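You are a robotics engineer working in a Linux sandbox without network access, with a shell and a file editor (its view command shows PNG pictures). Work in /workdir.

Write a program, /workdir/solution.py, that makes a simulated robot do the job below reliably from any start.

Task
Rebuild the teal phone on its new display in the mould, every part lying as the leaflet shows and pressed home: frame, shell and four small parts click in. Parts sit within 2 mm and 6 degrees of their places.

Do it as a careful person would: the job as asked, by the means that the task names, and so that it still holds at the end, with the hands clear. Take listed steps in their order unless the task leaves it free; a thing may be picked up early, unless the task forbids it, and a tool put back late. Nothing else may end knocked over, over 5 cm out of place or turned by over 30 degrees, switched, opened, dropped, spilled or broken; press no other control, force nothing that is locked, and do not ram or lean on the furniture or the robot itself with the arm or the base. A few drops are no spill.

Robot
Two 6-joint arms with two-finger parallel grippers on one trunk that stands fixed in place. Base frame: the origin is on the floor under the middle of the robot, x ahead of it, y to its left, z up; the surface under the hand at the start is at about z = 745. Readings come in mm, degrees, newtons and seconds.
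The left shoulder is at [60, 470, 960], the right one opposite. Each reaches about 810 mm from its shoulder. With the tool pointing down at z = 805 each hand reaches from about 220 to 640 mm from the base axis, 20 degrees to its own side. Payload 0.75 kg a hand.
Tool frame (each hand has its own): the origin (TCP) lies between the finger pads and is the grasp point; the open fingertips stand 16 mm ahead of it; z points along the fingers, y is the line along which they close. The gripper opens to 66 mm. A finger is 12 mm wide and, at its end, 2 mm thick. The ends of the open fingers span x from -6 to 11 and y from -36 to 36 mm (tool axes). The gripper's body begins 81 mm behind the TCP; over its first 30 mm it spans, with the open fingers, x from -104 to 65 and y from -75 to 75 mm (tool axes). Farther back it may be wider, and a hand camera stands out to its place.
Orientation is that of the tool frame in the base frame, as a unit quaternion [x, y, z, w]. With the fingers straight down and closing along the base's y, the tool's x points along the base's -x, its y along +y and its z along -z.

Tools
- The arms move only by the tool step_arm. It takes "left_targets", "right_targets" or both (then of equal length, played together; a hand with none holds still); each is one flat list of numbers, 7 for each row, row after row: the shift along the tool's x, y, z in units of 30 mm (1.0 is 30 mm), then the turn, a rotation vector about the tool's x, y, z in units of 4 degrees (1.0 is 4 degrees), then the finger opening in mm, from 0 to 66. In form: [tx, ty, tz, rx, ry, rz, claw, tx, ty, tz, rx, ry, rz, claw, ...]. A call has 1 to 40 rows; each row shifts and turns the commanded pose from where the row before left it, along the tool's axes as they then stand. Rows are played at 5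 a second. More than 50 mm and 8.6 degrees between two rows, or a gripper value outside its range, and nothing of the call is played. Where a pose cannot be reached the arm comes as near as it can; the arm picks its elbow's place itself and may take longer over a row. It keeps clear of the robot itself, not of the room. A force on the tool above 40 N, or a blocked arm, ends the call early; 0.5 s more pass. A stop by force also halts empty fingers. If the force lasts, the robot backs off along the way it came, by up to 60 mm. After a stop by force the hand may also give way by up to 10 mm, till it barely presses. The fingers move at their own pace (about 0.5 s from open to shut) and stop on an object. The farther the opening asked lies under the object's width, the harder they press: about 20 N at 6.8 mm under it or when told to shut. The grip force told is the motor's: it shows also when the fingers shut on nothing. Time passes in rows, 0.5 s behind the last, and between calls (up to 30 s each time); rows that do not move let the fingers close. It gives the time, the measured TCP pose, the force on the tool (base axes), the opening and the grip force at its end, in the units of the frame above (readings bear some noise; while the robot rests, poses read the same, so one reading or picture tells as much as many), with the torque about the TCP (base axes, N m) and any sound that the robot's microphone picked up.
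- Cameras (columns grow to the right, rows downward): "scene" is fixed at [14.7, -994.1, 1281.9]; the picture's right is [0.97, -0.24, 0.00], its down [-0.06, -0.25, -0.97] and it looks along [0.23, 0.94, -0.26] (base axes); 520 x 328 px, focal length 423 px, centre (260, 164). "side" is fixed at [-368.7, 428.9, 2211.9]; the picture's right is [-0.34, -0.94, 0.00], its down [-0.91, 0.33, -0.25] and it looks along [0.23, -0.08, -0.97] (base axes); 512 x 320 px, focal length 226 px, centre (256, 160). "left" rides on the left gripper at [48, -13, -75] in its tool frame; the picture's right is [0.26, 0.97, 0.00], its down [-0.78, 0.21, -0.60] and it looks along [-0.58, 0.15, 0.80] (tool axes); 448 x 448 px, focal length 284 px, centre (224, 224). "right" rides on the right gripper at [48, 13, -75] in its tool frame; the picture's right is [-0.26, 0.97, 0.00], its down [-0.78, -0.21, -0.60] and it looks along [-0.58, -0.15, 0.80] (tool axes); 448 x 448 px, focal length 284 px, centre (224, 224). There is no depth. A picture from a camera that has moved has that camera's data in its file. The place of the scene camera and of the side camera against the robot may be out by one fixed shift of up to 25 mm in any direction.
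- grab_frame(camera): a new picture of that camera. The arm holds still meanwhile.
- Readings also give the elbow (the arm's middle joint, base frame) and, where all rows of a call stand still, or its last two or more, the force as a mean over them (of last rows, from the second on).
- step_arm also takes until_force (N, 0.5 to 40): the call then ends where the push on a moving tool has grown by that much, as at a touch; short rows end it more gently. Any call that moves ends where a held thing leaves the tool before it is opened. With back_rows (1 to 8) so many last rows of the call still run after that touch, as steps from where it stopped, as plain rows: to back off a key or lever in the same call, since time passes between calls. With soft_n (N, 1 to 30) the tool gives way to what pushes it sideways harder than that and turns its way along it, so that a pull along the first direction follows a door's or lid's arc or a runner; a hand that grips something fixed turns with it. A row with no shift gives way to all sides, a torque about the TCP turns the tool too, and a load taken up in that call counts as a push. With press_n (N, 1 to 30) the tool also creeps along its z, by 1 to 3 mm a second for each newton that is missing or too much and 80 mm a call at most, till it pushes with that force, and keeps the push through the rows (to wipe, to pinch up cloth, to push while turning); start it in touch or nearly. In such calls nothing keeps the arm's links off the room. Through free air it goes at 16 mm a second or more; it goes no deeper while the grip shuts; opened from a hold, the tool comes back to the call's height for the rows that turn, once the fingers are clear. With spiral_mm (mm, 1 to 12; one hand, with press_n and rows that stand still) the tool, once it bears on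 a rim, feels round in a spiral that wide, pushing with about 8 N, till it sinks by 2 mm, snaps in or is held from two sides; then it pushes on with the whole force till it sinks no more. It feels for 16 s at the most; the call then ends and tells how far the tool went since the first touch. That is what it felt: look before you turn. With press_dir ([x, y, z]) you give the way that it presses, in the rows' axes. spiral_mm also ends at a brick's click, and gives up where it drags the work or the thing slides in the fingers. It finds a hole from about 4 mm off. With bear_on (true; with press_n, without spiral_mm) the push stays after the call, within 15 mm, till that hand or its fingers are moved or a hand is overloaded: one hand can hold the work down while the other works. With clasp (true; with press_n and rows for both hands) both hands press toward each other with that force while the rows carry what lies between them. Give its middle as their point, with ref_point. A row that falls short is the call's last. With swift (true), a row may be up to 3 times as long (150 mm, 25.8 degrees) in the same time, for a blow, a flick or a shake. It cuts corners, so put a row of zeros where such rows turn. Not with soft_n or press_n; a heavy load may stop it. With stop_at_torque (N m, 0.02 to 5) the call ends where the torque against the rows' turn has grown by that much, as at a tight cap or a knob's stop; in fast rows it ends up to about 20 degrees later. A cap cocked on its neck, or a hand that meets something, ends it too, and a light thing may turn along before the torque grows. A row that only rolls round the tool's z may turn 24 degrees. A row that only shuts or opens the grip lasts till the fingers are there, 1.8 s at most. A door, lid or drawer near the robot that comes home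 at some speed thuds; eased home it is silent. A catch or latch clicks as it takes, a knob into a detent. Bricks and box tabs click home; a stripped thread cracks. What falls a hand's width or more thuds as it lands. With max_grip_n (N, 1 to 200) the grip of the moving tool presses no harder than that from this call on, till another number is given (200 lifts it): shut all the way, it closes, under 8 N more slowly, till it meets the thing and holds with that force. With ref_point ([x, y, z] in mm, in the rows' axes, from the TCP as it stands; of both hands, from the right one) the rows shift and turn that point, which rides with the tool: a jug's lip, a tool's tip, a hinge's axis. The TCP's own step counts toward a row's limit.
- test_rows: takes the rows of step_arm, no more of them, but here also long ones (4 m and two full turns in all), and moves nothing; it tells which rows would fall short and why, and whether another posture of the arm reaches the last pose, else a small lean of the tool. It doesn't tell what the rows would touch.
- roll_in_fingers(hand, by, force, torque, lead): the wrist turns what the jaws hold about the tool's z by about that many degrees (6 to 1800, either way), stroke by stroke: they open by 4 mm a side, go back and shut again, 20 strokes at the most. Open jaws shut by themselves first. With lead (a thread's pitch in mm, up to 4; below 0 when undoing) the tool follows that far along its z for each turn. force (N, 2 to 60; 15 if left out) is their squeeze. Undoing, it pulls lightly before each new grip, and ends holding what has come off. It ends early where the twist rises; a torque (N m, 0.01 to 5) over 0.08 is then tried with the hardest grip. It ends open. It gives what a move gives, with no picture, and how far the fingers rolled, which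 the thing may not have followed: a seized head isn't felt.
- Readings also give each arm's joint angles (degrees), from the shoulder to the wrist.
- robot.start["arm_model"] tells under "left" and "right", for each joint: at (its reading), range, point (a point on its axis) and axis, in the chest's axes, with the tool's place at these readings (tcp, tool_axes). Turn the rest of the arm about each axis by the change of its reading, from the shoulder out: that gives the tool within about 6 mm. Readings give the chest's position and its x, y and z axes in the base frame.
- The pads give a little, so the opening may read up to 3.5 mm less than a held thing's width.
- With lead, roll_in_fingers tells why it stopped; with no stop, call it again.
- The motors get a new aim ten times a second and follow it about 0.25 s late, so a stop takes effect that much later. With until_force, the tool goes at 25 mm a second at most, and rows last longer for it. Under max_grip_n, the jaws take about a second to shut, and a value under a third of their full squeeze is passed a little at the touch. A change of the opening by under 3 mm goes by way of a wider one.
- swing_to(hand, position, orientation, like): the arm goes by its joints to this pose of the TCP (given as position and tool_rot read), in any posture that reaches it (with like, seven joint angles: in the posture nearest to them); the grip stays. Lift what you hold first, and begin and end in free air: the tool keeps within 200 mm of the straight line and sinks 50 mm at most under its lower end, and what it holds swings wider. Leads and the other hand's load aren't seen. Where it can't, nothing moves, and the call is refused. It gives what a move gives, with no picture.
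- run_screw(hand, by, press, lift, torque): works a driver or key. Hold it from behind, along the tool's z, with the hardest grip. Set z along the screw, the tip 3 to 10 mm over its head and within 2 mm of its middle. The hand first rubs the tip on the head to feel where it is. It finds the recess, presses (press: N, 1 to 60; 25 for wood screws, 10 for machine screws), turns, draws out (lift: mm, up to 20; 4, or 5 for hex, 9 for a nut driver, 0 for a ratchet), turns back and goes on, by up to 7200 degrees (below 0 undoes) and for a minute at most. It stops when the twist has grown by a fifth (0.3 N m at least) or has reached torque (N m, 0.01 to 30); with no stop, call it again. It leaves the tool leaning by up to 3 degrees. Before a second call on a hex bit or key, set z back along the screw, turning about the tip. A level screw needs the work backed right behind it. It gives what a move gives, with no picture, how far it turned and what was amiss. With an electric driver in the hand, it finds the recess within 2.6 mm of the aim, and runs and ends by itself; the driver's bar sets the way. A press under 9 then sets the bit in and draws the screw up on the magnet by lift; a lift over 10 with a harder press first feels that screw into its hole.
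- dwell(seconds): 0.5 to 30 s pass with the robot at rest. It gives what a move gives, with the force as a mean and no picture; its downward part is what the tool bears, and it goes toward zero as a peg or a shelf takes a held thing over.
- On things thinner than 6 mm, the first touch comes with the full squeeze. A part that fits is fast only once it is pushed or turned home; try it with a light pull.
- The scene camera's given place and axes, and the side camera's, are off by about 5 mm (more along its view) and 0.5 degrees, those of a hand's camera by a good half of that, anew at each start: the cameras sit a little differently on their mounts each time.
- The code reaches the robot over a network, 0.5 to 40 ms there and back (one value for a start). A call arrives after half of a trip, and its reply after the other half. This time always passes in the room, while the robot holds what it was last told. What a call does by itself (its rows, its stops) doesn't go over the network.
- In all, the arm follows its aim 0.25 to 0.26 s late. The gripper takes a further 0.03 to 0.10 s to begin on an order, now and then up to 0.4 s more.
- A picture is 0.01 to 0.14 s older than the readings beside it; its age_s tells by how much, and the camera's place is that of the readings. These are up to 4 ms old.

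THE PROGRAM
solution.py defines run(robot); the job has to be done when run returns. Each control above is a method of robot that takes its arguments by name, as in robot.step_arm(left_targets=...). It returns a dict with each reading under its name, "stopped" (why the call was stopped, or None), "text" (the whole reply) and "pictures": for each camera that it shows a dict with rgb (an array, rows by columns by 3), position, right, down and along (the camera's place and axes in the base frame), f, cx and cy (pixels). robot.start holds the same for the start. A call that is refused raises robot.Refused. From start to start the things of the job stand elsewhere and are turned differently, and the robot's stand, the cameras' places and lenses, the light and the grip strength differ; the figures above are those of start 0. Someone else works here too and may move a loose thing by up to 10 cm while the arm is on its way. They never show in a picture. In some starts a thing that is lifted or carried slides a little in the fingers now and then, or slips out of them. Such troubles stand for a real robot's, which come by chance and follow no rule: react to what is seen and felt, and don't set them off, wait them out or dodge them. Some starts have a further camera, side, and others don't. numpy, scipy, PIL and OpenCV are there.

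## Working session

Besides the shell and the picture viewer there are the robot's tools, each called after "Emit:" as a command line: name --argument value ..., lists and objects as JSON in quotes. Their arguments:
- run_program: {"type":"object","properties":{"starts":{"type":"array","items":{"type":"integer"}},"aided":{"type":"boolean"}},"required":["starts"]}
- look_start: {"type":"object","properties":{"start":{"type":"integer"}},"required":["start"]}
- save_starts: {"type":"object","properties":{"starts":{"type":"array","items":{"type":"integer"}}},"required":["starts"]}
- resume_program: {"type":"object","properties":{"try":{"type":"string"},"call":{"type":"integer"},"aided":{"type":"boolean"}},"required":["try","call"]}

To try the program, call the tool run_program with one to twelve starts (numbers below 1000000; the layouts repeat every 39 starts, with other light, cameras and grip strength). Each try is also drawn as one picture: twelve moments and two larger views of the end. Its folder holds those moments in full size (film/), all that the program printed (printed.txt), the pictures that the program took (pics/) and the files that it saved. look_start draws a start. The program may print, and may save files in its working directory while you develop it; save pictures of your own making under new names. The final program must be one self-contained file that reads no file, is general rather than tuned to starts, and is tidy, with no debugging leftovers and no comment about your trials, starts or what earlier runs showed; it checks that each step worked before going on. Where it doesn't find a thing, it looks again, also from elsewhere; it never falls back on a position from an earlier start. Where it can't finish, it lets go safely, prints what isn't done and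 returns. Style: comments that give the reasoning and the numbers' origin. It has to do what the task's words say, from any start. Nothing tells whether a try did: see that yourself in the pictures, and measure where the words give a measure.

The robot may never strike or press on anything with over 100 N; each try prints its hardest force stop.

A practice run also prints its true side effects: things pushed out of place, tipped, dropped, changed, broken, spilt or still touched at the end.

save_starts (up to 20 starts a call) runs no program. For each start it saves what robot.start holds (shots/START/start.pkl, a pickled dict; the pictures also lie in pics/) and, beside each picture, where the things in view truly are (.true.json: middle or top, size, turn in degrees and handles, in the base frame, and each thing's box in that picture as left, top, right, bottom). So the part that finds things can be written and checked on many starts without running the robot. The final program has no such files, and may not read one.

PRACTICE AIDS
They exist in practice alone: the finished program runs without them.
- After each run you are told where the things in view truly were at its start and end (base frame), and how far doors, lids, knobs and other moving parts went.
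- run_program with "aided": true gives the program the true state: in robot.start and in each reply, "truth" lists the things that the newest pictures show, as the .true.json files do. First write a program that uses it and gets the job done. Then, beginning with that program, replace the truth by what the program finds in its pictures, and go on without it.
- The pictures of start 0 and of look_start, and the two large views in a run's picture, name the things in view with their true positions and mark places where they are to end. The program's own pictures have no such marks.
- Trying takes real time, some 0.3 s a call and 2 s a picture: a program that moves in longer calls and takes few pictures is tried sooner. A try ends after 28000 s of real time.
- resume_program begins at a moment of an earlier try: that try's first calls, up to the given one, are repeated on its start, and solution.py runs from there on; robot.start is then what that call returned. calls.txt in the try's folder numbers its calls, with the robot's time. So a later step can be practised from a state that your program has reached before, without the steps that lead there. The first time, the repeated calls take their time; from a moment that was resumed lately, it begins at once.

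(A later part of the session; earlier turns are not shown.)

```bash
cd /workdir && cat src/e_vision.py
```

```text
# ---------------------------------------------------------------- seeing

FINE = 4  # shapes are drawn this many times finer than the picture


def in_front(polygon, near=20):
    """A polygon in a camera's frame, cut off where it reaches behind the camera."""
    kept = []
    for a, b in zip(polygon, np.roll(polygon, -1, 0)):
        if a[2] >= near:
            kept.append(a)
        if (a[2] >= near) != (b[2] >= near):
            kept.append(a + (b - a) * (near - a[2]) / (b[2] - a[2]))
    return np.array(kept) if kept else polygon


class View:
    """One picture with its camera's pose, and what the shapes would look like in it."""

    def __init__(self, picture, camera=None):
        self.image = np.sqrt(picture['rgb'].astype(np.float32) + 12)  # evens out shadow and glare
        self.focal, self.centre = picture['f'], np.array([picture['cx'], picture['cy']]) - 0.5
        axes = np.array([picture['right'], picture['down'], picture['along']]).T
        self.told = pose(picture['position'], Rotation.from_matrix(axes).as_matrix())
        self.camera = self.told if camera is None else camera
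        self.size = np.array(self.image.shape[1::-1])
        self.hidden = np.zeros(self.image.shape[:2], np.uint8)

    def pixels(self, points):
        """Pixel positions of points given in the camera's frame."""
        return points[..., :2] / np.maximum(points[..., 2:], 1) * self.focal + self.centre

    def project(self, points):
        return self.pixels(carry(inv(self.camera), points))

    def is_clear(self, pixels, margin=0):
        """Whether these pixels lie in the picture and not behind the fingers."""
        inside = np.all((pixels >= margin) & (pixels <= self.size - 1 - margin), -1)
        u, v = np.moveaxis(np.clip(np.rint(pixels), 0, self.size - 1).astype(int), -1, 0)
        return inside & (self.hidden[v, u] == 0)

    def hide(self, points):
        """Leave out of account what lies behind the body with these corners."""
        hull = cv2.convexHull(np.rint(self.project(points)).astype(np.int32))
        cv2.polylines(cv2.fillConvexPoly(self.hidden, hull, 1), [hull], True, 1, 2)

    def draw(self, bodies, ground=GREEN, window=None):
        """Paint (shape, pose) pairs in order. Gives the colours, and which slab shows at each fine pixel."""
        low, high = window if window is not None else (np.zeros(2, int), self.size)
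        shape = tuple((high - low)[::-1] * FINE)
        colours, owner = np.empty(shape + (3,), np.uint8), np.zeros(shape, np.int16)
        colours[:] = ground
        number = 0
        for slabs, place in bodies:
            to_camera = inv(self.camera) @ place
            for slab in slabs:
                number += 1
                for faces, colour in ((slab.flanks, slab.side), (slab.lids, slab.top)):
                    if not len(faces):
                        continue
                    faces = carry(to_camera, faces)
                    if len(faces) == 1:
                        faces = in_front(faces[0])[None]
                    fine = (self.pixels(faces) - low + 0.5) * FINE - 0.5
                    after = np.roll(fine, -1, 1)
                    facing = (fine[..., 0] * after[..., 1] - fine[..., 1] * after[..., 0]).sum(1) < 0
                    shown = (fine.max(1) > 0).all(1) & (fine.min(1) < shape[::-1]).all(1)
                    for polygon in np.rint(fine[facing & shown & (faces[..., 2].min(1) > 15)] * 16).astype(np.int32):
                        cv2.fillConvexPoly(colours, polygon, colour, shift=4)
                        cv2.fillConvexPoly(owner, polygon, number, shift=4)
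        small = cv2.resize(colours, tuple(high - low), interpolation=cv2.INTER_AREA).astype(np.float32)
        return np.sqrt(cv2.GaussianBlur(small, (0, 0), 0.7) + 12), owner


def cross_sections(image, pixels, normals, offsets):
    """The image's colours along each normal, averaged over three lines side by side."""
    along = normals[:, ::-1] * (1, -1)
    lines = pixels[:, None] + normals[:, None] * offsets[:, None]
    return sum(cv2.remap(image, (lines + k * along[:, None]).astype(np.float32), None, cv2.INTER_LINEAR,
                         borderMode=cv2.BORDER_REPLICATE) for k in (-1, 0, 1)) / 3


class Edges:
    """Points on the shapes' visible edges, each with how well the picture matches at shifts across it."""

    def __init__(self, view, bodies, wanted, reach):
        rows, number = [np.zeros((0, 9))], 0
        for index, (slabs, place) in enumerate(bodies):
            for slab in slabs:
                number += 1
                if index in wanted:
                    s = slab.samples
                    rows.append(np.c_[carry(place, s[:, :3]), s[:, 3:6] @ place[:3, :3].T, s[:, 6],
                                      np.tile((number, index), (len(s), 1))])
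        rows = np.concatenate(rows)
        points = carry(inv(view.camera), rows[:, :3])
        outward = rows[:, 3:6] @ view.camera[:3, :3]
        up = np.array([place[:3, 2] for _, place in bodies])[rows[:, 8].astype(int)] @ view.camera[:3, :3]
        pixels = view.pixels(points)
        normals = (view.pixels(points + np.cross(up, outward) * 0.1) - pixels)[:, ::-1] * (-1, 1)
        normals /= norm(normals, axis=1, keepdims=True) + 1e-9
        keep = (points[:, 2] > 20) & ((rows[:, 6] == 0) | ((outward * points).sum(1) < 0))
        for offset in (-2.5, 0, 2.5):
            keep &= view.is_clear(pixels + offset * normals, 1)
        self.shifts = np.arange(-reach, reach + 0.25, 0.5)
        self.scores = np.zeros((0, len(self.shifts)))
        if keep.any():
            low = np.maximum(pixels[keep].min(0).astype(int) - 8, 0)
            drawn, owner = view.draw(bodies, GREEN, (low, np.minimum(pixels[keep].max(0).astype(int) + 9, view.size)))
            u, v = np.rint((pixels[keep] - low + 0.5) * FINE - 0.5).astype(int).T
            model = cross_sections(drawn, pixels[keep] - low, normals[keep], np.arange(-6, 7) / 2)
            model -= model.mean(1, keepdims=True)
            contrast = norm(model, axis=(1, 2))
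            # An edge counts if nothing drawn later covers it and it stands out from what lies behind.
            shows = (cv2.dilate(owner, np.ones((5, 5)))[v, u] == rows[keep, 7]) & (contrast > 2)
            keep[keep] = shows
        self.points, self.pixels, self.normals = rows[keep, :3], pixels[keep], normals[keep]
        self.slab, self.body, self.rows = rows[keep, 7].astype(int), rows[keep, 8].astype(int), rows[keep]
        if keep.any():
            model, contrast = model[shows], contrast[shows, None]
            seen = cross_sections(view.image, self.pixels, self.normals, np.arange(-reach - 3, reach + 3.25, 0.5))
            seen = np.lib.stride_tricks.sliding_window_view(seen, 13, axis=1)
            seen = seen - seen.mean(3, keepdims=True)
            # Normalised correlation, damped where the picture is much fainter than the model.
            spread = np.sqrt((seen ** 2).sum((2, 3)) + 0.5 + (0.2 * contrast) ** 2)
            self.scores = np.einsum('nsck,nkc->ns', seen, model) / contrast / spread

    def match(self, expected, width):
        """For each point the best matching shift near the expected one, and a weight for it."""
        s = self.scores
        peaks = (s[:, 1:-1] >= s[:, :-2]) & (s[:, 1:-1] >= s[:, 2:])
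        merit = np.clip(s[:, 1:-1] - 0.4, 0, 1) ** 2 * peaks
        best = np.argmax(merit / (1 + ((self.shifts[1:-1] - expected[:, None]) / width) ** 2), 1)
        left, top, right = (s[np.arange(len(s)), best + k] for k in range(3))
        found = self.shifts[best + 1] + 0.25 * (right - left) / np.maximum(2 * top - left - right, 1e-6)
        found += 0.5 / FINE  # filled polygons come out half a fine pixel too large
        weight = merit[np.arange(len(s)), best] / 0.25 / (1 + ((found - expected) / width) ** 2) ** 2
        return np.where(weight > 0, found, expected), np.minimum(weight, 1)

    def slopes(self, view, pivot):
        """How far each point moves across its edge as its body shifts and turns in the pivot's frame."""
        to_camera = inv(view.camera) @ pivot
        local = carry(inv(pivot), self.points)
        points = carry(to_camera, local)
        pull = np.c_[self.normals, -(self.normals * points[:, :2]).sum(1) / points[:, 2]] * view.focal / points[:, 2:]
        pull = pull @ to_camera[:3, :3]
        return np.c_[pull, np.cross(local, pull) * np.pi / 180]


Fit = namedtuple('Fit', 'motion share count doubt')


def spread(*deviations):
    return np.diag(np.square(deviations))


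def align(views, bodies, wanted, pivot, leeway, reaches):
    """Find the motion of the wanted bodies, as one, that brings their edges onto those in the pictures.

    leeway: the covariance of their shift along and turn about the pivot's axes. reaches: pixels
    searched in each pass. Gives the motion, the share of the edge points that agree with it, their
    number, and the covariance that is left."""
    prior, motion = np.linalg.inv(leeway), np.eye(4)
    for reach in reaches:
        moved = [(slabs, motion @ place if k in wanted else place) for k, (slabs, place) in enumerate(bodies)]
        edges = [Edges(view, moved, wanted, reach) for view in views]
        if min(len(edge.points) for edge in edges) < 4:
            return Fit(motion, 0.0, 0, leeway)
        parts = [edge.slopes(view, motion @ pivot) for edge, view in zip(edges, views)]
        slopes, so_far, step = np.concatenate(parts), twist(inv(pivot) @ motion @ pivot), np.zeros(6)
        for width in np.geomspace(reach, 0.7, 8):
            found, weight = np.hstack([edge.match(part @ step, width) for edge, part in zip(edges, parts)])
            weighted = slopes.T * weight / max(0.6, width / 2) ** 2  # edges are good to about 0.6 px
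            information = weighted @ slopes + prior
            step = np.linalg.solve(information, weighted @ found - prior @ so_far)
        motion = motion @ pivot @ untwist(step) @ inv(pivot)
    return Fit(motion, np.mean(weight > 0.15), np.sum(weight > 0.15), np.linalg.inv(information))


def from_above(view, plane, half, scale):
    """The picture laid onto a plane: a square map of this half width (mm) at scale mm a pixel."""
    ticks = np.arange(-round(half / scale), round(half / scale) + 1) * scale
    grid = np.stack(np.meshgrid(ticks, -ticks) + (np.zeros((len(ticks),) * 2),), -1)
    points = carry(inv(view.camera) @ plane, grid)
    pixels = view.pixels(points)
    coarser = scale * view.focal / norm(plane[:3, 3] - view.camera[:3, 3])
    image = cv2.GaussianBlur(view.image, (0, 0), coarser / 2) if coarser > 1.2 else view.image
    return cv2.remap(image, pixels.astype(np.float32), None, cv2.INTER_LINEAR), \
        view.is_clear(pixels) & (points[..., 2] > 20)


def search(view, bodies, centre, height, size, half, yaws, scale, ground=GREEN):
    """Slide and turn a drawing of the bodies (posed about their own origin) over the picture.

    They are sought within half of centre, their main face lying height above it; size is the radius
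    that the drawing covers. Gives the best pose and its correlation."""
    plane = flat(*centre[:2], centre[2] + height)
    seen, clear = from_above(view, plane, half + size, scale)
    backdrop = np.sqrt(np.array(ground, np.float32) + 12)
    seen = (seen - backdrop) * clear[..., None]
    n = 2 * round(size / scale) + 1
    above = View(dict(rgb=np.zeros((n, n, 3)), f=1e5 / scale, cx=n / 2, cy=n / 2, position=(0, 0, 1e5),
                      right=(1, 0, 0), down=(0, -1, 0), along=(0, 0, -1)))
    drawing = above.draw(bodies, ground)[0] - backdrop
    best = (-1, None)
    for yaw in yaws:
        turned = cv2.warpAffine(drawing, cv2.getRotationMatrix2D(((n - 1) / 2,) * 2, float(yaw), 1), (n, n))
        turned -= turned.mean((0, 1))
        region = cv2.dilate((np.abs(turned - turned[0, 0]).sum(2) > 0.3).astype(np.float32), np.ones((9, 9)))
        score = masked_correlation(seen, clear.astype(np.float32), turned, region)
        row, column = np.unravel_index(np.argmax(score), score.shape)
        if score[row, column] > best[0]:
            middle = (len(score) - 1) / 2
            best = score[row, column], flat(centre[0] + (column - middle) * scale,
                                            centre[1] - (row - middle) * scale, centre[2], yaw)
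    return best[1], best[0]


def masked_correlation(seen, clear, drawing, region):
    """Normalised correlation over the pixels that are both in the drawing's region and in clear view."""
    def slide(a, b):
        return cv2.matchTemplate(np.ascontiguousarray(a, np.float32), np.ascontiguousarray(b, np.float32), cv2.TM_CCORR)

    drawing = drawing * region[..., None]
    count = slide(clear, region) + 1
    product, seen_power = slide(seen, drawing), slide((seen ** 2).sum(2), region)
    drawn_power = slide(clear, (drawing ** 2).sum(2))
    for k in range(3):
        seen_sum, drawn_sum = slide(seen[..., k], region), slide(clear, drawing[..., k])
        product -= seen_sum * drawn_sum / count
        seen_power -= seen_sum ** 2 / count
        drawn_power -= drawn_sum ** 2 / count
    drawn_power = np.maximum(drawn_power, 0) + 1
    score = product / np.sqrt((np.maximum(seen_power, 0) + 0.1 * drawn_power) * drawn_power)
    return score * np.minimum(count / region.sum() / 0.7, 1)  # mostly hidden matches count less


def dark_edge(image, pixels, normals, reach):
    """How far along each normal the picture steps from finger black to something lighter, and by how much."""
    offsets = np.arange(-reach, reach + 0.1, 0.25)
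    grey = cross_sections(image, pixels, normals, offsets).mean(2)
    rise = (grey[:, 8:] - grey[:, :-8]) * (grey[:, :-8] < np.median(grey.min(1)) + 3.5)
    around = np.clip(rise.argmax(1), 5, rise.shape[1] - 6)[:, None] + np.arange(-5, 6)
    peak = np.take_along_axis(rise, around, 1)
    peak = np.maximum(peak - peak.max(1, keepdims=True) / 2, 0) + 1e-9
    return (peak * offsets[around + 4]).sum(1) / peak.sum(1), rise.max(1)
```

```bash
cd /workdir && cat src/f_hand.py src/g_relief.py
```

```text
# ---------------------------------------------------------------- the hands

# A finger as the hand camera shows it: tool x, distance out from the finger's inner face, tool z.
FINGER_EDGES = np.array([[(14.61, 15.36, -15), (8.08, 2.78, 15.83)], [(8.38, 0.02, 15.83), (-1.53, 0.02, 15.91)],
                         [(-1.53, 0.02, 15.91), (-17.7, 4.44, -30)]])
FINGER_BODY = np.array([(8.4, 0, 15.9), (8.1, 2.8, 15.9), (-1.5, 0, 15.9), (-1.5, 2.8, 15.9),
                        (22.4, 6.6, -52), (22.4, 30.5, -52), (-25.7, 6.6, -52), (-25.7, 30.5, -52)])
TIP = np.array([3.4, 0, 15.9])  # midway between the fingertips' ends


def on_finger(points, side, opening):
    return (points + (0, opening / 2, 0)) * (1, side, 1)


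@cache
def fingers_and_body(opening, shut):
    """Points in the tool that fill the room which the fingers sweep between two openings, and the body's front."""
    points = [(x, side * y, TIP[2] - up) for up in (0, 4, 8, 14, 22, 32) for side in (-1, 1)
              for x in np.linspace(-1.5 - 0.35 * up, 8.4 + 0.21 * up, 5)
              for y in np.linspace(shut / 2, opening / 2 + 2.8 + 0.41 * up, 5)]
    return np.r_[points, lifted(lattice(175, 156, 6) - (19.5, 0), -75)]


def gripping(place, yaw, height=0, lean=0):
    """The tool's pose with its fingertips at this height over a place."""
    return place @ flat(z=height, yaw=yaw) @ pose(axes=turn((0, lean, 0)) @ DOWN) @ pose(-TIP)


class Hand(Arm):
    """An arm with its camera, and what it has learnt from its pictures.

    The readings are off by millimetres and degrees, mostly because each joint's zero is off. A Kalman filter
    follows these six errors together with the stations' places (x, y, z and yaw each). The waist's error is taken
    as nil, so each hand has places of its own."""

    def __init__(self, robot, side):
        super().__init__(robot, side)
        self.mount = inv(self.pose) @ View(robot.start['pictures'][side]).told
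        self.bias, self.place, self.unsure = np.zeros(6), {}, set()  # unsure: stations that must be sought anew
        self.doubt = spread(0, 0.6, 0.6, 2.5, 2.5, 4, *[0] * 4 * len(STATIONS))
        self.free = []  # the upward force read (the joints' friction) at each step of a free descent
        self.local = np.eye(4)  # what the last picture showed beyond the joints' errors

    @property
    def tool(self):
        """Where the tool truly is."""
        return self.local @ self.forward(self.joints(self.pose) + self.bias)

    @property
    def tip(self):
        return carry(self.tool, TIP)

    def look(self):
        self.local = np.eye(4)
        reply = self.robot.grab_frame(camera=self.side)
        self.listen(reply)
        view = View(reply['pictures'][self.side], self.tool @ self.mount)
        for side in (-1, 1):
            view.hide(carry(self.tool, on_finger(FINGER_BODY, side, self.opening)))
        view.opening, view.fingers = self.grip, view.hidden.copy()
        if self.part:
            view.hide(corners(self.part, self.tool @ self.held))
        return view

    def loosen(self, station, shift, yaw, height=0):
        """Allow for a station having moved by about so much."""
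        k = 6 + 4 * STATIONS.index(station)
        self.doubt[k:k + 4, k:k + 4] += spread(shift, shift, height, yaw)

    def fix(self, view, station, bodies):
        """Learn from a picture of a station, given as bodies in its own axes. Tells whether it was recognised."""
        pivot, place, k = pose(self.tip), self.place[station], 6 + 4 * STATIONS.index(station)
        effect = np.zeros((6, len(self.doubt)))  # how the station seems to move with each unknown
        effect[:, :6] = -self.gearing(self.joints(self.pose) + self.bias, self.tip)
        effect[:3, k:k + 3], effect[5, k + 3] = np.eye(3), 1
        effect[:3, k + 3] = np.cross((0, 0, np.pi / 180), self.tip - place[:3, 3])
        leeway = effect @ self.doubt @ effect.T + spread(0.3, 0.3, 0.3, 0.15, 0.15, 0.15)
        pixels = 2 * np.sqrt(np.trace(leeway[:3, :3])) * view.focal / (view.camera[2, 3] - TABLE) + 3
        reaches = [reach for reach in (16, 9) if reach < 1.5 * pixels] + [5, 2]
        fit = align([view], [(slabs, place @ at) for slabs, at in bodies], range(len(bodies)), pivot, leeway, reaches)
        seen = twist(inv(pivot) @ fit.motion @ pivot)
        log('fix', station, reaches[0], fit.share, fit.count, seen, 'sd', np.sqrt(np.diag(fit.doubt)))
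        view.entry.update(station=station, cam=inv(fit.motion @ place) @ view.camera, bodies=bodies, share=fit.share)
        if fit.share < 0.42 or fit.count < 12:
            return False
        gain = self.doubt @ effect.T @ np.linalg.inv(leeway)
        step, tool = gain @ seen, inv(fit.motion @ place) @ self.tool
        # Large steps are good only to first order, and the joints' errors change a little with posture.
        self.doubt += spread(*0.1 * step) - gain @ (leeway - fit.doubt) @ gain.T
        self.doubt[1:6, 1:6] += 0.01 ** 2 * np.eye(5)
        self.bias += step[:6]
        for name, change in zip(STATIONS, step[6:].reshape(-1, 4)):
            if name in self.place:
                self.place[name] = flat(*self.place[name][:3, 3] + change[:3], yaw_of(self.place[name]) + change[3])
        self.local = np.eye(4)
        self.local = self.place[station] @ tool @ inv(self.tool)
        view.camera = self.tool @ self.mount
        return True

    def calibrate(self, views):
        """Fit the camera's place on the hand to the fingers' outlines. Gives the share of them that it explains."""
        steps = np.linspace(0.12, 0.88, 12)[:, None, None]
        samples = (FINGER_EDGES[:, 0] * (1 - steps) + FINGER_EDGES[:, 1] * steps).reshape(-1, 3)
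        ahead = samples + 0.01 * np.tile(FINGER_EDGES[:, 1] - FINGER_EDGES[:, 0], (len(steps), 1))
        prior, change = np.diag(1 / np.square([3, 3, 3, 0.3, 0.3, 0.3])), np.zeros(6)
        for reach in (30, 20, 12, 6, 3, 3):
            slopes, found = [], []
            for view, side in ((view, side) for view in views for side in (-1, 1)):
                def pixels(points, extra=0):
                    return view.pixels(carry(inv(self.mount @ untwist(change + extra)), on_finger(points, side, view.opening)))
                at = pixels(samples)
                normals = (pixels(ahead) - at)[:, ::-1] * (-side, side)
                normals /= norm(normals, axis=1, keepdims=True)
                shift, strength = dark_edge(view.image, at, normals, reach)
                keep = (strength > 1.2) & np.all((at > 2) & (at < view.size - 3), 1)
                slopes.append(np.array([((pixels(samples, k) - at) * normals).sum(1) * 100 for k in np.eye(6) / 100]).T[keep])
                found.append(shift[keep])
            slopes, found, step = np.concatenate(slopes), np.concatenate(found), np.zeros(6)
            for width in np.geomspace(reach, max(reach / 8, 0.3), 8):
                weighted = slopes.T / (1 + ((found - slopes @ step) / width) ** 2) / width ** 2
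                step = np.linalg.solve(weighted @ slopes + prior, weighted @ found - prior @ change)
            change += step
        share = np.sum(np.abs(found - slopes @ step) < 0.5) / (2 * len(views) * len(samples))
        if share > 0.75:
            self.mount = self.mount @ untwist(change)
        return share

    def aim(self, goal, start=None):
        """The command that brings the tool to goal: each joint leads by its friction, the way it turns from start."""
        joints = self.joints(inv(self.local) @ goal)
        way = joints - self.joints(inv(self.local) @ (self.tool if start is None else start))
        return self.forward(self.weightless(joints - self.bias) + STICTION * np.clip(way / 0.1, -1, 1))

    def go(self, goal):
        self.swing(self.aim(goal))

    def travel(self, goal, clear=TABLE + 110, pace=45, **options):
        """Go to a pose far off, keeping the fingertips at least this high on the way."""
        command, start, rows = self.command, self.tool, []
        for stop in (flat(z=max(0, clear - self.tip[2])) @ start, flat(z=max(0, clear - carry(goal, TIP)[2])) @ goal, goal):
            if norm(twist(inv(start) @ stop)) > 1e-6:
                rows += self.line(self.aim(stop, start), pace)
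                self.command, start = rows[-1], stop
        self.command = command
        self.play(rows + rows[-1:], **options)

    def fingers(self, opening, force=200):
        self.grip = float(np.clip(opening, 0, 66))
        self.play([self.command], max_grip_n=force)

    def bearings(self, tool):
        """Level directions at a tool pose, inward and sideways, and how far the tool goes each way for a mm of descent.

        On this slant shoulder, elbow and waist all keep turning one way, so none of them sticks. Going inward
        at twice the rate, the shoulder would stand still."""
        wrist = carry(tool, (0, 0, -HAND))
        outward, reach = self.outward(wrist), norm((wrist - self.shoulder)[:2])
        elbow_alone = np.tan(np.arccos(min(reach / (norm(UPPER_ARM) + FOREARM), 0.97)))
        return np.array([-outward, self.mirror * np.cross((0, 0, 1), outward)]), np.array([min(0.3, elbow_alone / 2), 0.2])

    def slant(self, tool):
        ways, rates = self.bearings(tool)
        return rates @ ways - (0, 0, 1)

    def above(self, goal, height):
        return flat(*-height * self.slant(goal)) @ goal

    def edge_down(self, drop, aside):
        """One short step down, and as nearly so far aside as no joint has to turn back for."""
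        ways, rates = self.bearings(self.tool)
        self.swing(flat(*np.clip(ways @ aside, 0, 2.2 * drop * rates) @ ways - (0, 0, drop)) @ self.command)

    def run_in(self, goal, height):
        """Come down from some 15 mm higher to this height over goal, which takes up the slack in the joints."""
        self.go(self.above(goal, height + 7))
        self.go(self.above(goal, height))
        self.free = [self.force[2]]

    def bearing(self):
        """How hard the hand bears on something. Friction alone reads as about 2.4 N on the way down."""
        return self.force[2] - np.clip(np.median(self.free), 2, 3.5)

    def creep(self, goal, height=0, slanting=True):
        """Come down towards goal, to this height over it or until something bears or clicks. Gives the height left."""
        target, sounds = carry(goal, TIP), self.sounds
        slant = self.slant(goal) if slanting else np.array([0, 0, -1])
        for _ in range(25):
            left = self.tip[2] - target[2]
            if left < height + 0.35 or self.bearing() > 2.5 or self.sounds > sounds:
                break
            if slanting and left > 2:
                self.free.append(self.force[2])
            drop = np.clip(0.55 * (left - height), 0.9, 4)
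            self.edge_down(drop, drop * slant + 0.7 * (target - left * slant - self.tip))
        return self.tip[2] - target[2]

    def push(self, most):
        """Push straight down, harder by 1.5 N at a time, until a clip is heard or the hand bears with this force."""
        sounds = self.sounds
        for _ in range(8):
            if self.sounds == sounds and self.bearing() < most:
                torques = -1.5 * self.gearing(self.joints(self.pose), carry(self.pose, TIP))[2] * 180 / np.pi / 1000
                self.swing(self.forward(self.joints(self.command) + torques / STIFFNESS))
                log('  press', self.bearing())

    def relax(self):
        """Take every joint's command back to the middle of its stiction: the hand stays, and no push is left."""
        self.swing(self.forward(self.weightless(self.joints(self.pose))))

    def haul(self, motion, press):
        """Press on what the fingertips touch, and slide it over the table by this motion."""
        goal = motion @ self.tool
        self.play([self.command] * 2, press_n=press)
        self.play(self.line(self.aim(goal), 10) + [self.aim(goal)] * 8, press_n=press)
        for _ in range(3):
            miss = (goal - self.tool)[:2, 3]
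            log('slid', miss, self.force, self.opening)
            if norm(miss) < 12:
                break
            further = flat(*0.8 * miss) @ self.command
            self.play(self.line(further, 5) + [further] * 10, press_n=press)
        self.relax()  # the arm is wound up by some 30 mm, and would spring on when lifted

    def rise(self, height):
        """Go up from the relaxed state. The first millimetres are by shoulder and wrist alone, which is straightest."""
        start, step = self.tip[2], np.array([0, -0.4, 0, 0, 0.35, 0])
        joints = self.joints(self.command) - STICTION * (0, 1, 0, 0, 0, 0)
        for count in range(1, 5):
            self.swing(self.forward(joints + step * count))
            if self.tip[2] > start + 4:
                break
        self.swing(flat(z=start + height - self.tip[2]) @ self.forward(self.joints(self.command) - STICTION * (0, 0, 1, 0, 0, 0)))

    def vantage(self, point, distance):
        """A tool pose that shows point in the free part of the picture, leaning outward as far as reach demands."""
        outward = self.outward(point)
        ray = self.mount[:3, :3] @ (0, -0.3, 1)
        for lean in range(0, 60, 5):
            axes = turn((0, 0, np.degrees(np.arctan2(outward[1], outward[0])))) @ turn((0, -lean, 0)) @ DOWN
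            tool = pose(point - axes @ (self.mount[:3, 3] + distance * ray / norm(ray)), axes)
            if self.spare(tool) > 35:
                break
        return tool


# ---------------------------------------------------------------- the lie of the land


class Relief:
    """How high things stand on the table, on a grid of millimetres."""

    CORNER, SIZE = np.array([100, -640]), np.array([700, 1280])

    def __init__(self, bodies, table):
        self.heights, self.table = np.full(self.SIZE, table, np.float32), table
        lids = [carry(place, lid) for slabs, place in bodies for slab in slabs for lid in slab.lids]
        for lid in sorted(lids, key=lambda lid: lid[:, 2].mean()):
            corners_ = np.rint((lid[:, :2] - self.CORNER)[:, ::-1] * 16).astype(np.int32)
            cv2.fillConvexPoly(self.heights, corners_, float(lid[:, 2].mean()), shift=4)
        self.sure = cv2.erode(self.heights, np.ones((3, 3)))  # without the doubtful millimetre along each edge
        self.widened = cache(lambda margin: cv2.dilate(self.heights, np.ones((2 * margin + 1,) * 2)))

    def cell(self, points):
        return tuple(np.moveaxis(np.clip(np.rint(points[..., :2] - self.CORNER), 0, self.SIZE - 1).astype(int), -1, 0))

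    def at(self, points):
        return self.heights[self.cell(points)]

    def under(self, part, place, margin):
        """The heights under a part and so far round it."""
        return self.at(carry(place, lifted(lattice(*np.add(SHAPES[part][0].plan[2:4], 2 * margin), 1.5), 0)))

    def is_on_table(self, place):
        return place[2, 3] < self.table + 2 and tilt_of(place) < 1

    def room(self, tool, opening, shut):
        """How far a hand, closing from one opening to another, stays over everything."""
        points = carry(tool, fingers_and_body(opening, shut))
        return (points[:, 2] - self.sure[self.cell(points)]).min()

    def is_free(self, tool, opening, margin):
        """Whether a hand stays so far beside everything that stands higher than it."""
        points = carry(tool, fingers_and_body(opening, 0))
        return np.all(on_mat(points, margin - OVERHANG) & (points[:, 2] + 1 > self.widened(margin)[self.cell(points)]))

    def clearings(self, part, place, margin):
        """Places where the ground is level so far round a part, the nearest first."""
        for point in mat_points(8, place, radius(part) + 20):
            heights = self.under(part, flat(*point, 0, yaw_of(place)), margin)
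            if np.ptp(heights) < 1:
                yield flat(*point, heights.max(), yaw_of(place))

    def route(self, part, start, goal, shoulder):
        """Points about 4 mm apart from start to goal, keeping off edges where the part would tip over if it slipped."""
        coarse = cv2.dilate(self.heights, np.ones((5, 5)))[::4, ::4]
        size, n = np.add(SHAPES[part][0].plan[2:4], 12 if radius(part) < 50 else 0), 2 * int(radius(part) / 4) + 7
        yaw = yaw_of(start) + wrap(yaw_of(goal) - yaw_of(start), 180) / 2
        local = carry(flat(yaw=-yaw), lifted(lattice(4 * n, 4 * n, 4), 0))[:, :2].reshape(n, n, 2)
        inside = np.all(np.abs(local) < size / 2, -1)
        cost = 5 + cv2.morphologyEx(self.heights, cv2.MORPH_GRADIENT, np.ones((15, 15)))[::4, ::4] * min(1, 10 / radius(part))
        for k in range(2):
            one, other = (cv2.dilate(coarse, np.uint8(inside & (side * local[..., k] > size[k] / 5)), borderType=cv2.BORDER_REPLICATE)
                          for side in (-1, 1))
            cost += np.abs(one - other) * (size.min() / size[k]) ** 3  # a long part tipped endwise is still easy to grip
        points = np.indices(cost.shape).reshape(2, -1).T * 4 + self.CORNER
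        stretch = max(norm(end[:2, 3] - shoulder[:2]) for end in (start, goal))
        cost = cost.ravel() + np.maximum(norm(points - shoulder[:2], axis=1) - stretch - 5, 0)
        cost += np.maximum(MAT[0, 0] + 55 - points[:, 0], 0)
        cells = np.arange(cost.size).reshape(coarse.shape)[2:-2, 2:-2].ravel()
        hops = np.array([(0, 1), (1, 0), (1, 1), (1, -1), (1, 2), (2, 1), (1, -2), (2, -1)])
        here, there = np.tile(cells, len(hops)), (cells + (hops @ (coarse.shape[1], 1))[:, None]).ravel()
        graph = coo_matrix(((cost[here] + cost[there]) * norm(points[here] - points[there], axis=1), (here, there)), (cost.size,) * 2)
        first, last = (norm(points - end[:2, 3], axis=1).argmin() for end in (start, goal))
        onward, way = csgraph.dijkstra(graph, False, last, True)[1], [first]
        while way[-1] != last:
            way.append(onward[way[-1]])
        return np.r_[[start[:2, 3]], points[way[1:-1]], [goal[:2, 3]]]


def along(route, count):
    """So many points evenly along a route, from its first to its last."""
    gone = np.r_[0, np.cumsum(norm(np.diff(route, axis=0), axis=1))]
    return np.array([np.interp(np.linspace(0, gone[-1], count), gone, line) for line in route.T]).T


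def length_of(route):
    return norm(np.diff(route, axis=0), axis=1).sum()


# ---------------------------------------------------------------- finding a part that may lie any way up


def tones(image):
    """Colours as two hues and a brightness, on log scales, so that light and shade change only the last."""
    logs = 2 * np.log(image)
    return np.stack([logs[..., 0] - logs[..., 1], logs[..., 2] - logs[..., 1], logs.mean(-1)], -1)


def likelihood(seen, expected, deviations):
    return np.exp(-0.5 * (((seen - expected) / deviations) ** 2).sum(-1)) / np.prod(deviations, -1)


def resemblance(seen, expected):
    """The likelihood of tones where a colour is expected. Cameras differ more on strong hues than on greys."""
    return likelihood(seen, expected, (0.08, 0.08, 0.5) + np.abs(expected) * (0.2, 0.2, 0))


def contours(image):
    """How steeply the tones change at each pixel."""
    return norm([cv2.Sobel(image, -1, k, 1 - k, scale=1 / 8) for k in (0, 1)], axis=(0, 3))


class Stray:
    """Weighs poses of a part by how much better it explains the pictures than what was there without it."""

    def __init__(self, part, relief):
        self.part, self.relief, self.views, body = part, relief, (), SHAPES[part][0]
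        spacing = np.sqrt(np.prod(body.plan[2:4]) / np.clip(20 * body.radius, 100, 300))
        plan = lattice(*body.plan[2:4], spacing)
        plan = plan[body.covers(plan)]
        top = np.array([(slab.z1, *slab.top) for slab in SHAPES[part]])
        top = top[np.max([k * slab.covers(plan) for k, slab in enumerate(SHAPES[part])], 0)]
        # Each row of faces: points, their outward normals times the share of the part that they stand for, colours.
        faces = [(np.c_[plan, top[:, 0]], (0, 0, 1 / len(plan)), top[:, 1:]), (lifted(plan, 0), (0, 0, -1 / len(plan)), body.top)]
        rim, normals = outline(*body.plan, spacing)
        layers = int(np.ceil(body.z1 / spacing / 1.5))
        faces += [(lifted(rim, (k + 0.5) / layers * body.z1), lifted(normals, 0) * body.z1 / layers / spacing / len(plan), body.side)
                  for k in range(layers)]
        # Two numbers below any colour stand for "has an edge", on the outlines, and "has none", amid the back.
        faces += [(lifted(rim, z), (0, 0, way / len(rim)), -2) for z, way in ((0, -1), (body.z1, 1))]
        faces += [(lifted(0.4 * plan[::5], 0), (0, 0, -5 / len(plan)), -1)]
        self.points, self.areas, colours = (np.concatenate([np.broadcast_to(face[k], face[0].shape) for face in faces]) for k in range(3))
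        colours, self.kinds = np.unique(colours, axis=0, return_inverse=True)
        self.colours = colours = colours[2:]
        # Only the marks tell a part's face from its plain back, so they count for a third of it however small they are.
        self.plain = np.all(colours == body.top, 1).argmax()
        marked = np.any(colours != body.top, 1) & np.any(colours != body.side, 1)
        self.stress = marked * max(0.33 / np.any(top[:, 1:] != body.top, 1).mean() - 1, 0)
        self.half, self.random = half_size(part), np.random.default_rng(0)
        self.middle = self.half * (0, 0, 1)

    def add(self, view, bodies, before=None):
        """Take in a picture, with the known things in it and perhaps an earlier picture from the same place."""
        seen, drawn = tones(view.image), tones(view.draw(bodies)[0])
        seen -= np.median((seen - drawn)[view.hidden == 0], 0)  # the light's colour and strength
        anything = likelihood(seen, (0, 0, 4.3), (0.5, 0.5, 1))
        other, new_edges = resemblance(seen, drawn) + 0.5 * anything, np.zeros(view.hidden.shape)
        now = tones(cv2.GaussianBlur(view.image, (0, 0), 0.8))
        if before is not None:
            grid = np.moveaxis(np.indices(view.hidden.shape)[::-1], 0, -1)
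            rays = np.dstack([(grid - view.centre) / view.focal, np.ones(view.hidden.shape)]) @ view.camera[:3, :3].T
            ground = view.camera[:3, 3] + rays * (view.camera[2, 3] - self.relief.table - 15) / np.maximum(-rays[..., 2:], 0.05)
            pixels = before.project(ground).astype(np.float32)
            then = tones(cv2.remap(cv2.GaussianBlur(before.image, (0, 0), 0.8), pixels, None, cv2.INTER_LINEAR,
                                   borderMode=cv2.BORDER_REPLICATE))
            same = likelihood(now, then, 0.04 + 0.25 * cv2.morphologyEx(then, cv2.MORPH_GRADIENT, np.ones((3, 3))))
            shadow = likelihood(now, then - (0, 0, 0.3), (0.08, 0.08, 0.35))
            known = before.is_clear(pixels, 2)
            other = np.where(known, 0.9 * same + 0.07 * shadow + 0.03 * anything, other)
            new_edges = known * np.log((contours(now) + 0.01) / (cv2.dilate(contours(then), np.ones((3, 3))) + 0.01))
        colours = tones(np.sqrt(self.colours + 12.0))
        fitting = np.array([0.85 * resemblance(seen, colour) + 0.15 * anything for colour in colours])
        # Where the ground has the part's own colour, an unchanged pixel speaks neither for nor against it.
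        other = np.minimum(other, np.maximum(fitting, resemblance(colours, colours)[:, None, None] / 8))
        odds = np.log(fitting / other).clip(-3, 4)
        promise = odds.max(0) + 2 * np.maximum(new_edges, 0)
        odds += self.stress[:, None, None] * np.log(fitting / fitting[self.plain]).clip(-3, 3)
        odds = np.r_[[2 * np.maximum(new_edges, -0.3), -2 * np.log(np.maximum(contours(now) / 0.04, 1))], odds, [promise]]
        self.views += ((view, np.pad(odds * (view.hidden == 0), ((0, 0), (1, 1), (1, 1))).astype(np.float16)),)

    def weigh(self, places, axes):
        """Let parts with their middles over these places down till they touch. Gives the middles and the scores."""
        offsets, areas = (rows @ axes.transpose(0, 2, 1) for rows in (self.points - self.middle, self.areas))
        level = offsets + lifted(places[:, :2], 0)[:, None]
        ground = self.relief.sure[self.relief.cell(level)]
        middles = np.c_[places[:, :2], (ground - offsets[..., 2]).max(1)]
        # Things come to rest low, and never higher than if they lay flat on the highest ground beneath them.
        tiptoe = middles[:, 2] - ground.max(1) - self.half[np.abs(axes[:, 2]).argmax(1)]
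        scores = -(0.5 * (middles[:, 2] - self.relief.at(middles)) + 10 * np.maximum(tiptoe, 0)) / np.sqrt(radius(self.part))
        scores -= 12 * (1 - np.abs(axes[:, 2]).max(1)) * (np.ptp(ground, axis=1) < 1)  # on level ground they lie on a face
        for view, odds in self.views:
            rays = offsets + (middles - view.camera[:3, 3])[:, None]
            u, v = np.moveaxis(np.clip(view.pixels(rays @ view.camera[:3, :3]) + 1.5, 0, view.size + 1).astype(int), -1, 0)
            shown = np.maximum(-(areas * rays).sum(2), 0) / norm(rays[:, :1], axis=2)
            scores += (shown * odds[self.kinds.ravel(), v, u]).sum(1)
        return middles, scores

    def guesses(self, centres, reach):
        """The best poses within reach of any of these points, each with its score; no two at one spot, the best first."""
        size, random, body = radius(self.part), self.random, SHAPES[self.part][0]
        places = np.concatenate([lattice(2 * reach, 2 * reach, min(size / 3, reach / 8)) + centre[:2] for centre in centres])
        places, promise = np.c_[places, self.relief.at(places) + body.z1], 0
        for view, odds in self.views:
            across = int(min(body.plan[2:4]) * view.focal / (view.camera[2, 3] - self.relief.table)) | 1
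            u, v = np.clip(view.project(places) + 1.5, 0, view.size + 1).astype(int).T
            promise += cv2.blur(np.float32(odds[-1]), (across, across))[v, u]
        places = random.choice(places[np.argsort(-promise + 100 * ~on_mat(places))[:150]], 1500)
        # A small part may turn over as it falls, and a stout one may stay on its side.
        rolls = random.choice([0, 0, 180 * (size < 20), 90 * (size < 20)], len(places))
        axes = Rotation.from_euler('ZXZ', np.c_[random.uniform(0, 360, len(places)), rolls, 90 * random.integers(0, 4, len(places))], degrees=True).as_matrix()
        places, scores = self.weigh(places, axes)
        for stride, count in zip(np.geomspace(1, 0.04, 22), np.geomspace(300, 24, 22).astype(int)):
            best = np.argsort(-scores)[:count]
            tries = np.repeat(best, 8)
            steps = stride * random.normal(size=(len(tries), 6)) * (random.random((len(tries), 6)) < 0.5)
            tried = turn(steps[:, 3:] * (12, 12, 25)) @ axes[tries]
            moved, gained = self.weigh(places[tries] + steps[:, :3] * (1 + size / 4), tried)
            pick = gained.reshape(-1, 8).argmax(1) + 8 * np.arange(count)
            better = gained[pick] > scores[best]
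            for old, new in ((places, moved), (axes, tried), (scores, gained)):
                old[best[better]] = new[pick[better]]
        found = []
        for k in np.argsort(-scores):
            guess = pose(places[k], axes[k]) @ pose(-self.middle)
            if len(found) < 3 and all(norm((guess - other)[:2, 3]) > 1.5 * size for _, other in found):
                found.append((scores[k], guess))
        return found
```

```bash
cd /workdir && cat src/g_bench.py
```

```text
# ---------------------------------------------------------------- what is where

LYING = spread(1.5, 1.5, 0.02, 0.02, 0.02, 5)  # leeway of a part that lies flat where it is expected
PROPPED = spread(1.5, 1.5, 1.5, 6, 6, 5)  # and of one that may lean on something
NAMES = dict(panels='panel rest', modules='module rest', mould='mould', display='display', frame='mid frame',
             vib='vibration motor', selfie='selfie camera', ear='earpiece', main='main board', shield='shield lid',
             cam='main camera', charge='charging board', speaker='loudspeaker', jack='headphone jack', batt='battery',
             shell='shell', glass='camera glass')


class Bench:
    """Which parts lie on or by each station, posed in its axes; and how the hands find them."""

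    def __init__(self):
        self.parts = {station: {part: flat(*at, PEDESTAL) for part, at in parts.items()}
                      for station, parts in WAITING.items()}
        self.route, self.references = None, []  # the last route surveyed, and each picture of it with its tool pose
        self.blocks = {}  # parts that don't lie face up; the pose listed for them is the block's
        self.finds = []  # where the part in work was taken to be after each search
        self.combed = set()  # the patches of the table searched since it was last held

    def station_of(self, part):
        return next((station for station in STATIONS if part in self.parts[station]), None)

    def pose_of(self, hand, part):
        station = self.station_of(part)
        return hand.place[station] @ self.parts[station][part]

    def corners_of(self, hand, part, scale=1):
        return carry(self.pose_of(hand, part), scale * np.concatenate([slab.corners for slab in self.shape(part)]))

    def shape(self, part):
        return [self.blocks[part].slab] if part in self.blocks else SHAPES[part]

    def bodies(self, station, without=None):
        lying = [(self.shape(part), at) for part, at in self.parts[station].items() if part != without]
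        return [(SHAPES[station], np.eye(4))] + lying + [(SHAPES['posts'], np.eye(4))] * (station == 'mould')

    def sight(self, hand, station, near):
        """Seek a station in a new picture, round a point, and look again from right over it. Tells whether it was found."""
        view, bodies, before = hand.look(), self.bodies(station), hand.place.get(station)
        # The bare mould, and an emptied rest, look much the same turned round; but nothing turns them far.
        yaws = np.arange(-180, 0 if station == 'mould' else 180, 8) if before is None else yaw_of(before) + np.arange(-48, 49, 8)
        place, score = search(view, bodies, near, 0.7 * PEDESTAL, radius(station) + 12, 220, yaws, 3)
        log('sight', station, score, place[:3, 3], yaw_of(place))
        if score < 0.4 or not on_mat(place[:3, 3], -20):
            return False
        hand.loosen(station, 15, 6, 3 * (before is None))
        hand.place[station] = flat(*place[:2, 3], (place if before is None else before)[2, 3], yaw_of(place))
        if not hand.fix(view, station, bodies):
            return False
        hand.travel(hand.vantage(hand.place[station][:3, 3], 250))
        return hand.fix(hand.look(), station, bodies)

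    def locate(self, hand, station, *spots):
        """Look over these spots, and then round about them, until the station is found."""
        hand.grip = hand.grip if hand.part else 66
        for near in (np.r_[np.add(spot, aside), TABLE] for aside in ((0, 0), (-60, 100), (-60, -100), (100, 0)) for spot in spots):
            if hand.spare(hand.vantage(near, 330)) > 5:
                hand.travel(hand.vantage(near, 330))
                known = dict(hand.place), hand.bias.copy(), hand.doubt.copy()
                if self.sight(hand, station, near):
                    hand.unsure.discard(station)
                    return
                hand.place, hand.bias, hand.doubt = known  # nothing is learnt from a false sighting
        raise Trouble(f'the {NAMES[station]} was not found')

    def watch(self, hand, station, without=None):
        """Take a picture at a station and learn from it, leaving out the body with these corners, which may have moved.

        Gives the view, its camera posed in the station's axes, and whether the station was recognised."""
        view = hand.look()
        if without is not None:
            view.hide(without)
        hand.loosen(station, 0.2, 0.1)
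        known = hand.fix(view, station, self.bodies(station))
        view.hidden, view.camera = view.fingers, inv(hand.place[station]) @ view.camera
        return view, known

    def confirm(self, hand, station, without=None):
        """Watch a station that has to be there."""
        view, known = self.watch(hand, station, without)
        if not known:
            hand.unsure.add(station)
            raise Trouble(f'the {NAMES[station]} is not where it was')
        return view

    def measure(self, views, station, part, at, leeway, reaches=(7, 3, 2)):
        """Fit one part, expected at this pose in a station's axes, in pictures. Gives its pose and the fit."""
        bodies = self.bodies(station, part)
        fit = align(views, bodies + [(self.shape(part), at)], [len(bodies)], at, leeway, reaches)
        log('measure', part, fit.share, fit.count, twist(inv(at) @ fit.motion @ at))
        return fit.motion @ at, fit

    def follow_phone(self, views):
        """The phone has some play between the mould's posts: measure where it now lies."""
        lying = self.parts['mould']
        fit = align(views, self.bodies('mould'), range(1, len(lying) + 1), np.eye(4), spread(0.3, 0.3, 0.02, 0.02, 0.02, 0.2), (2, 2))
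        log('phone', fit.share, twist(fit.motion))
        if fit.share > 0.6:
            lying.update({part: fit.motion @ at for part, at in lying.items()})

    def surroundings(self, hand, without=None):
        """All that a hand knows of, posed in its own axes."""
        return [(slabs, place @ at) for station, place in hand.place.items() for slabs, at in self.bodies(station, without)]

    def relief(self, hand, without):
        return Relief(self.surroundings(hand, without), np.mean([place[2, 3] for place in hand.place.values()]))

    def survey(self, hand, part, route):
        """Take pictures along the route that a part is to go. Should it slip, it shows as the difference."""
        distance = 150 + 1.7 * radius(part)
        spacing = 0.42 * distance  # so that every spot is seen from two or three sides
        if length_of(route) < spacing:
            sideways = np.cross((0, 0, 1), hand.outward(np.r_[route[0], 0]))[:2]
            route = route.mean(0) + np.outer((-0.5, 0.5), spacing * sideways)
        self.route, self.references, hand.grip = route, [], 66
        for point in along(route, int(np.ceil(length_of(route) / spacing - 0.01)) + 1)[::-1]:
            tool = hand.vantage(np.r_[point, TABLE + 15], distance)
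            hand.travel(tool, TABLE + 60, max_grip_n=200)
            view = hand.look()
            view.hide(self.corners_of(hand, part, 1.2))
            self.references.append((tool, view))

    def seek(self, hand, part, last, convincing):
        """Search for a part gone astray where it was last known to be, and along its route. Tells whether it was found."""
        stray, bodies, hand.grip = Stray(part, self.relief(hand, part)), self.surroundings(hand), 66
        for tool, before in self.references:
            hand.travel(tool, TABLE + 60, max_grip_n=200)
            stray.add(hand.look(), bodies, before)
        guesses, (score, there) = stray.guesses(along(self.route, 6), 70), stray.guesses([last[:2, 3]], 4)[0]
        if all(norm((guess - there)[:2, 3]) > 4 for _, guess in guesses):
            guesses.insert(sum(other > score + 3 for other, _ in guesses), (max(score, 0), there))
        return any(self.examine(hand, stray, guess, last, convincing) for score, guess in guesses if score > -1.3)

    def comb(self, hand, part, last):
        """Search the table as far as a hand reaches, from near to far, since a disc may roll a long way."""
        relief, bodies, hand.grip = self.relief(hand, part), self.surroundings(hand), 66
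        for centre in mat_points(115, last):
            patch, stray = (hand.side, *centre), Stray(part, relief)
            if patch in self.combed or hand.spare(gripping(flat(*centre, TABLE), 0)) < -45:
                continue
            self.combed.add(patch)
            for side in (-30, 30):
                tool = hand.vantage(np.r_[centre + (0, side), TABLE + 15], 190 + 1.7 * radius(part))
                if hand.spare(tool) > 5:
                    hand.travel(tool, TABLE + 60)
                    stray.add(hand.look(), bodies)
            if stray.views and any(self.examine(hand, stray, guess, last) for score, guess in stray.guesses([centre], 70) if score > 1.5):
                return True
        return False

    def close_up(self, hand, part, place, relief):
        """Pictures of a place from two sides, their cameras posed in the nearest station's axes; and that station."""
        station = min(hand.place, key=lambda name: norm((hand.place[name] - place)[:2, 3]))
        outward, views, hand.grip = hand.outward(place[:3, 3]), [], 66
        height = max(place[2, 3] + 22 + radius(part) / 2, relief.under(part, level(place), 45).max() + 12)
        for side in (-80, 80):
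            over = gripping(flat(*place[:2, 3], height), np.degrees(np.arctan2(outward[1], outward[0])) + side) @ flat(x=12)
            if hand.spare(over) < 5:
                over = hand.vantage(place[:3, 3] + side / 3 * np.cross((0, 0, 1), outward), 130 + radius(part))
            hand.travel(over, TABLE + 45)
            views.append(self.watch(hand, station, corners(part, place))[0])
        return views, station

    def examine(self, hand, stray, guess, last, convincing=9.5):
        """Look at a guess closely, and note the part if it is there."""
        part, stray = stray.part, copy.copy(stray)
        log('guess', part, 0., guess[:3, 3], yaw_of(guess), tilt_of(guess), truth(part))
        if not on_mat(guess[:3, 3]) or hand.spare(gripping(flat(*guess[:3, 3]), 0)) < 12:
            return False
        views, station = self.close_up(hand, part, guess, stray.relief)
        for view in views:
            close = copy.copy(view)
            close.camera = hand.place[station] @ view.camera
            stray.add(close, self.surroundings(hand))
        score, guess = stray.guesses([guess[:2, 3]], 4 + radius(part) / 4)[0]
        log('close', part, score, guess[:3, 3], yaw_of(guess), tilt_of(guess))
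        if tilt_of(guess) < 60:  # of the turns at which it looks the same, take the one nearest to how it was held
            guess = guess @ flat(yaw=wrap(yaw_of(guess) - yaw_of(last), REPEATS.get(part, 360)) + yaw_of(last) - yaw_of(guess))
        # Clutter offers up to 12 edge points' worth by chance, and more is asked where the part was sought in vain before.
        # A small part that lies askew may show its edges poorly, and then a convincing score must do.
        failures = sum(norm(guess[:2, 3] - spot) < 6 for spot in self.finds)
        sure = radius(part) < 20 and score > convincing + 2 * failures
        return score > -0.3 and self.note(hand, part, guess, views, station, stray.relief, 0 if sure else 12 + 6 * failures)

    def verify(self, hand, part, place):
        """See whether a part lies as it was laid down, and if so note it."""
        relief = self.relief(hand, part)
        return self.note(hand, part, place, *self.close_up(hand, part, place, relief), relief, 3.5)

    def note(self, hand, part, place, views, station, relief, least):
        """List a stray part with a station, if at least so much of its edges shows in these pictures at about this pose."""
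        to_station = inv(hand.place[station])
        self.blocks.pop(part, None)
        if tilt_of(place) > 60:
            self.blocks[part], place = as_block(part, place)
        measured, fit = self.measure(views, station, part, to_station @ place, spread(1, 1, 1, 5, 5, 5), (5, 3, 2))
        shown = fit.share * fit.count * (fit.share > 0.35)
        if shown < least:
            return False
        if shown > 3.5:
            place = hand.place[station] @ measured
        # What is within the errors of lying flat on the ground does lie so.
        ground = relief.under(part, level(place), -0.5)
        lying = flat(*place[:2, 3], ground.max(), yaw_of(place))
        off = (corners(part, place) - corners(part, lying))[:, 2]
        if np.ptp(off) < 2 and abs(off.mean()) < 2.5 or radius(part) < 20 and np.ptp(ground) < 1.3:
            place = lying
        log('STRAY', part, station, place[:3, 3], turn_of(flat(yaw=-yaw_of(place)) @ place), yaw_of(place), self.blocks[part].on_side if part in self.blocks else 'up', truth(part))
        self.parts[station][part] = to_station @ place
        self.finds.append(place[:2, 3])
        return True
```

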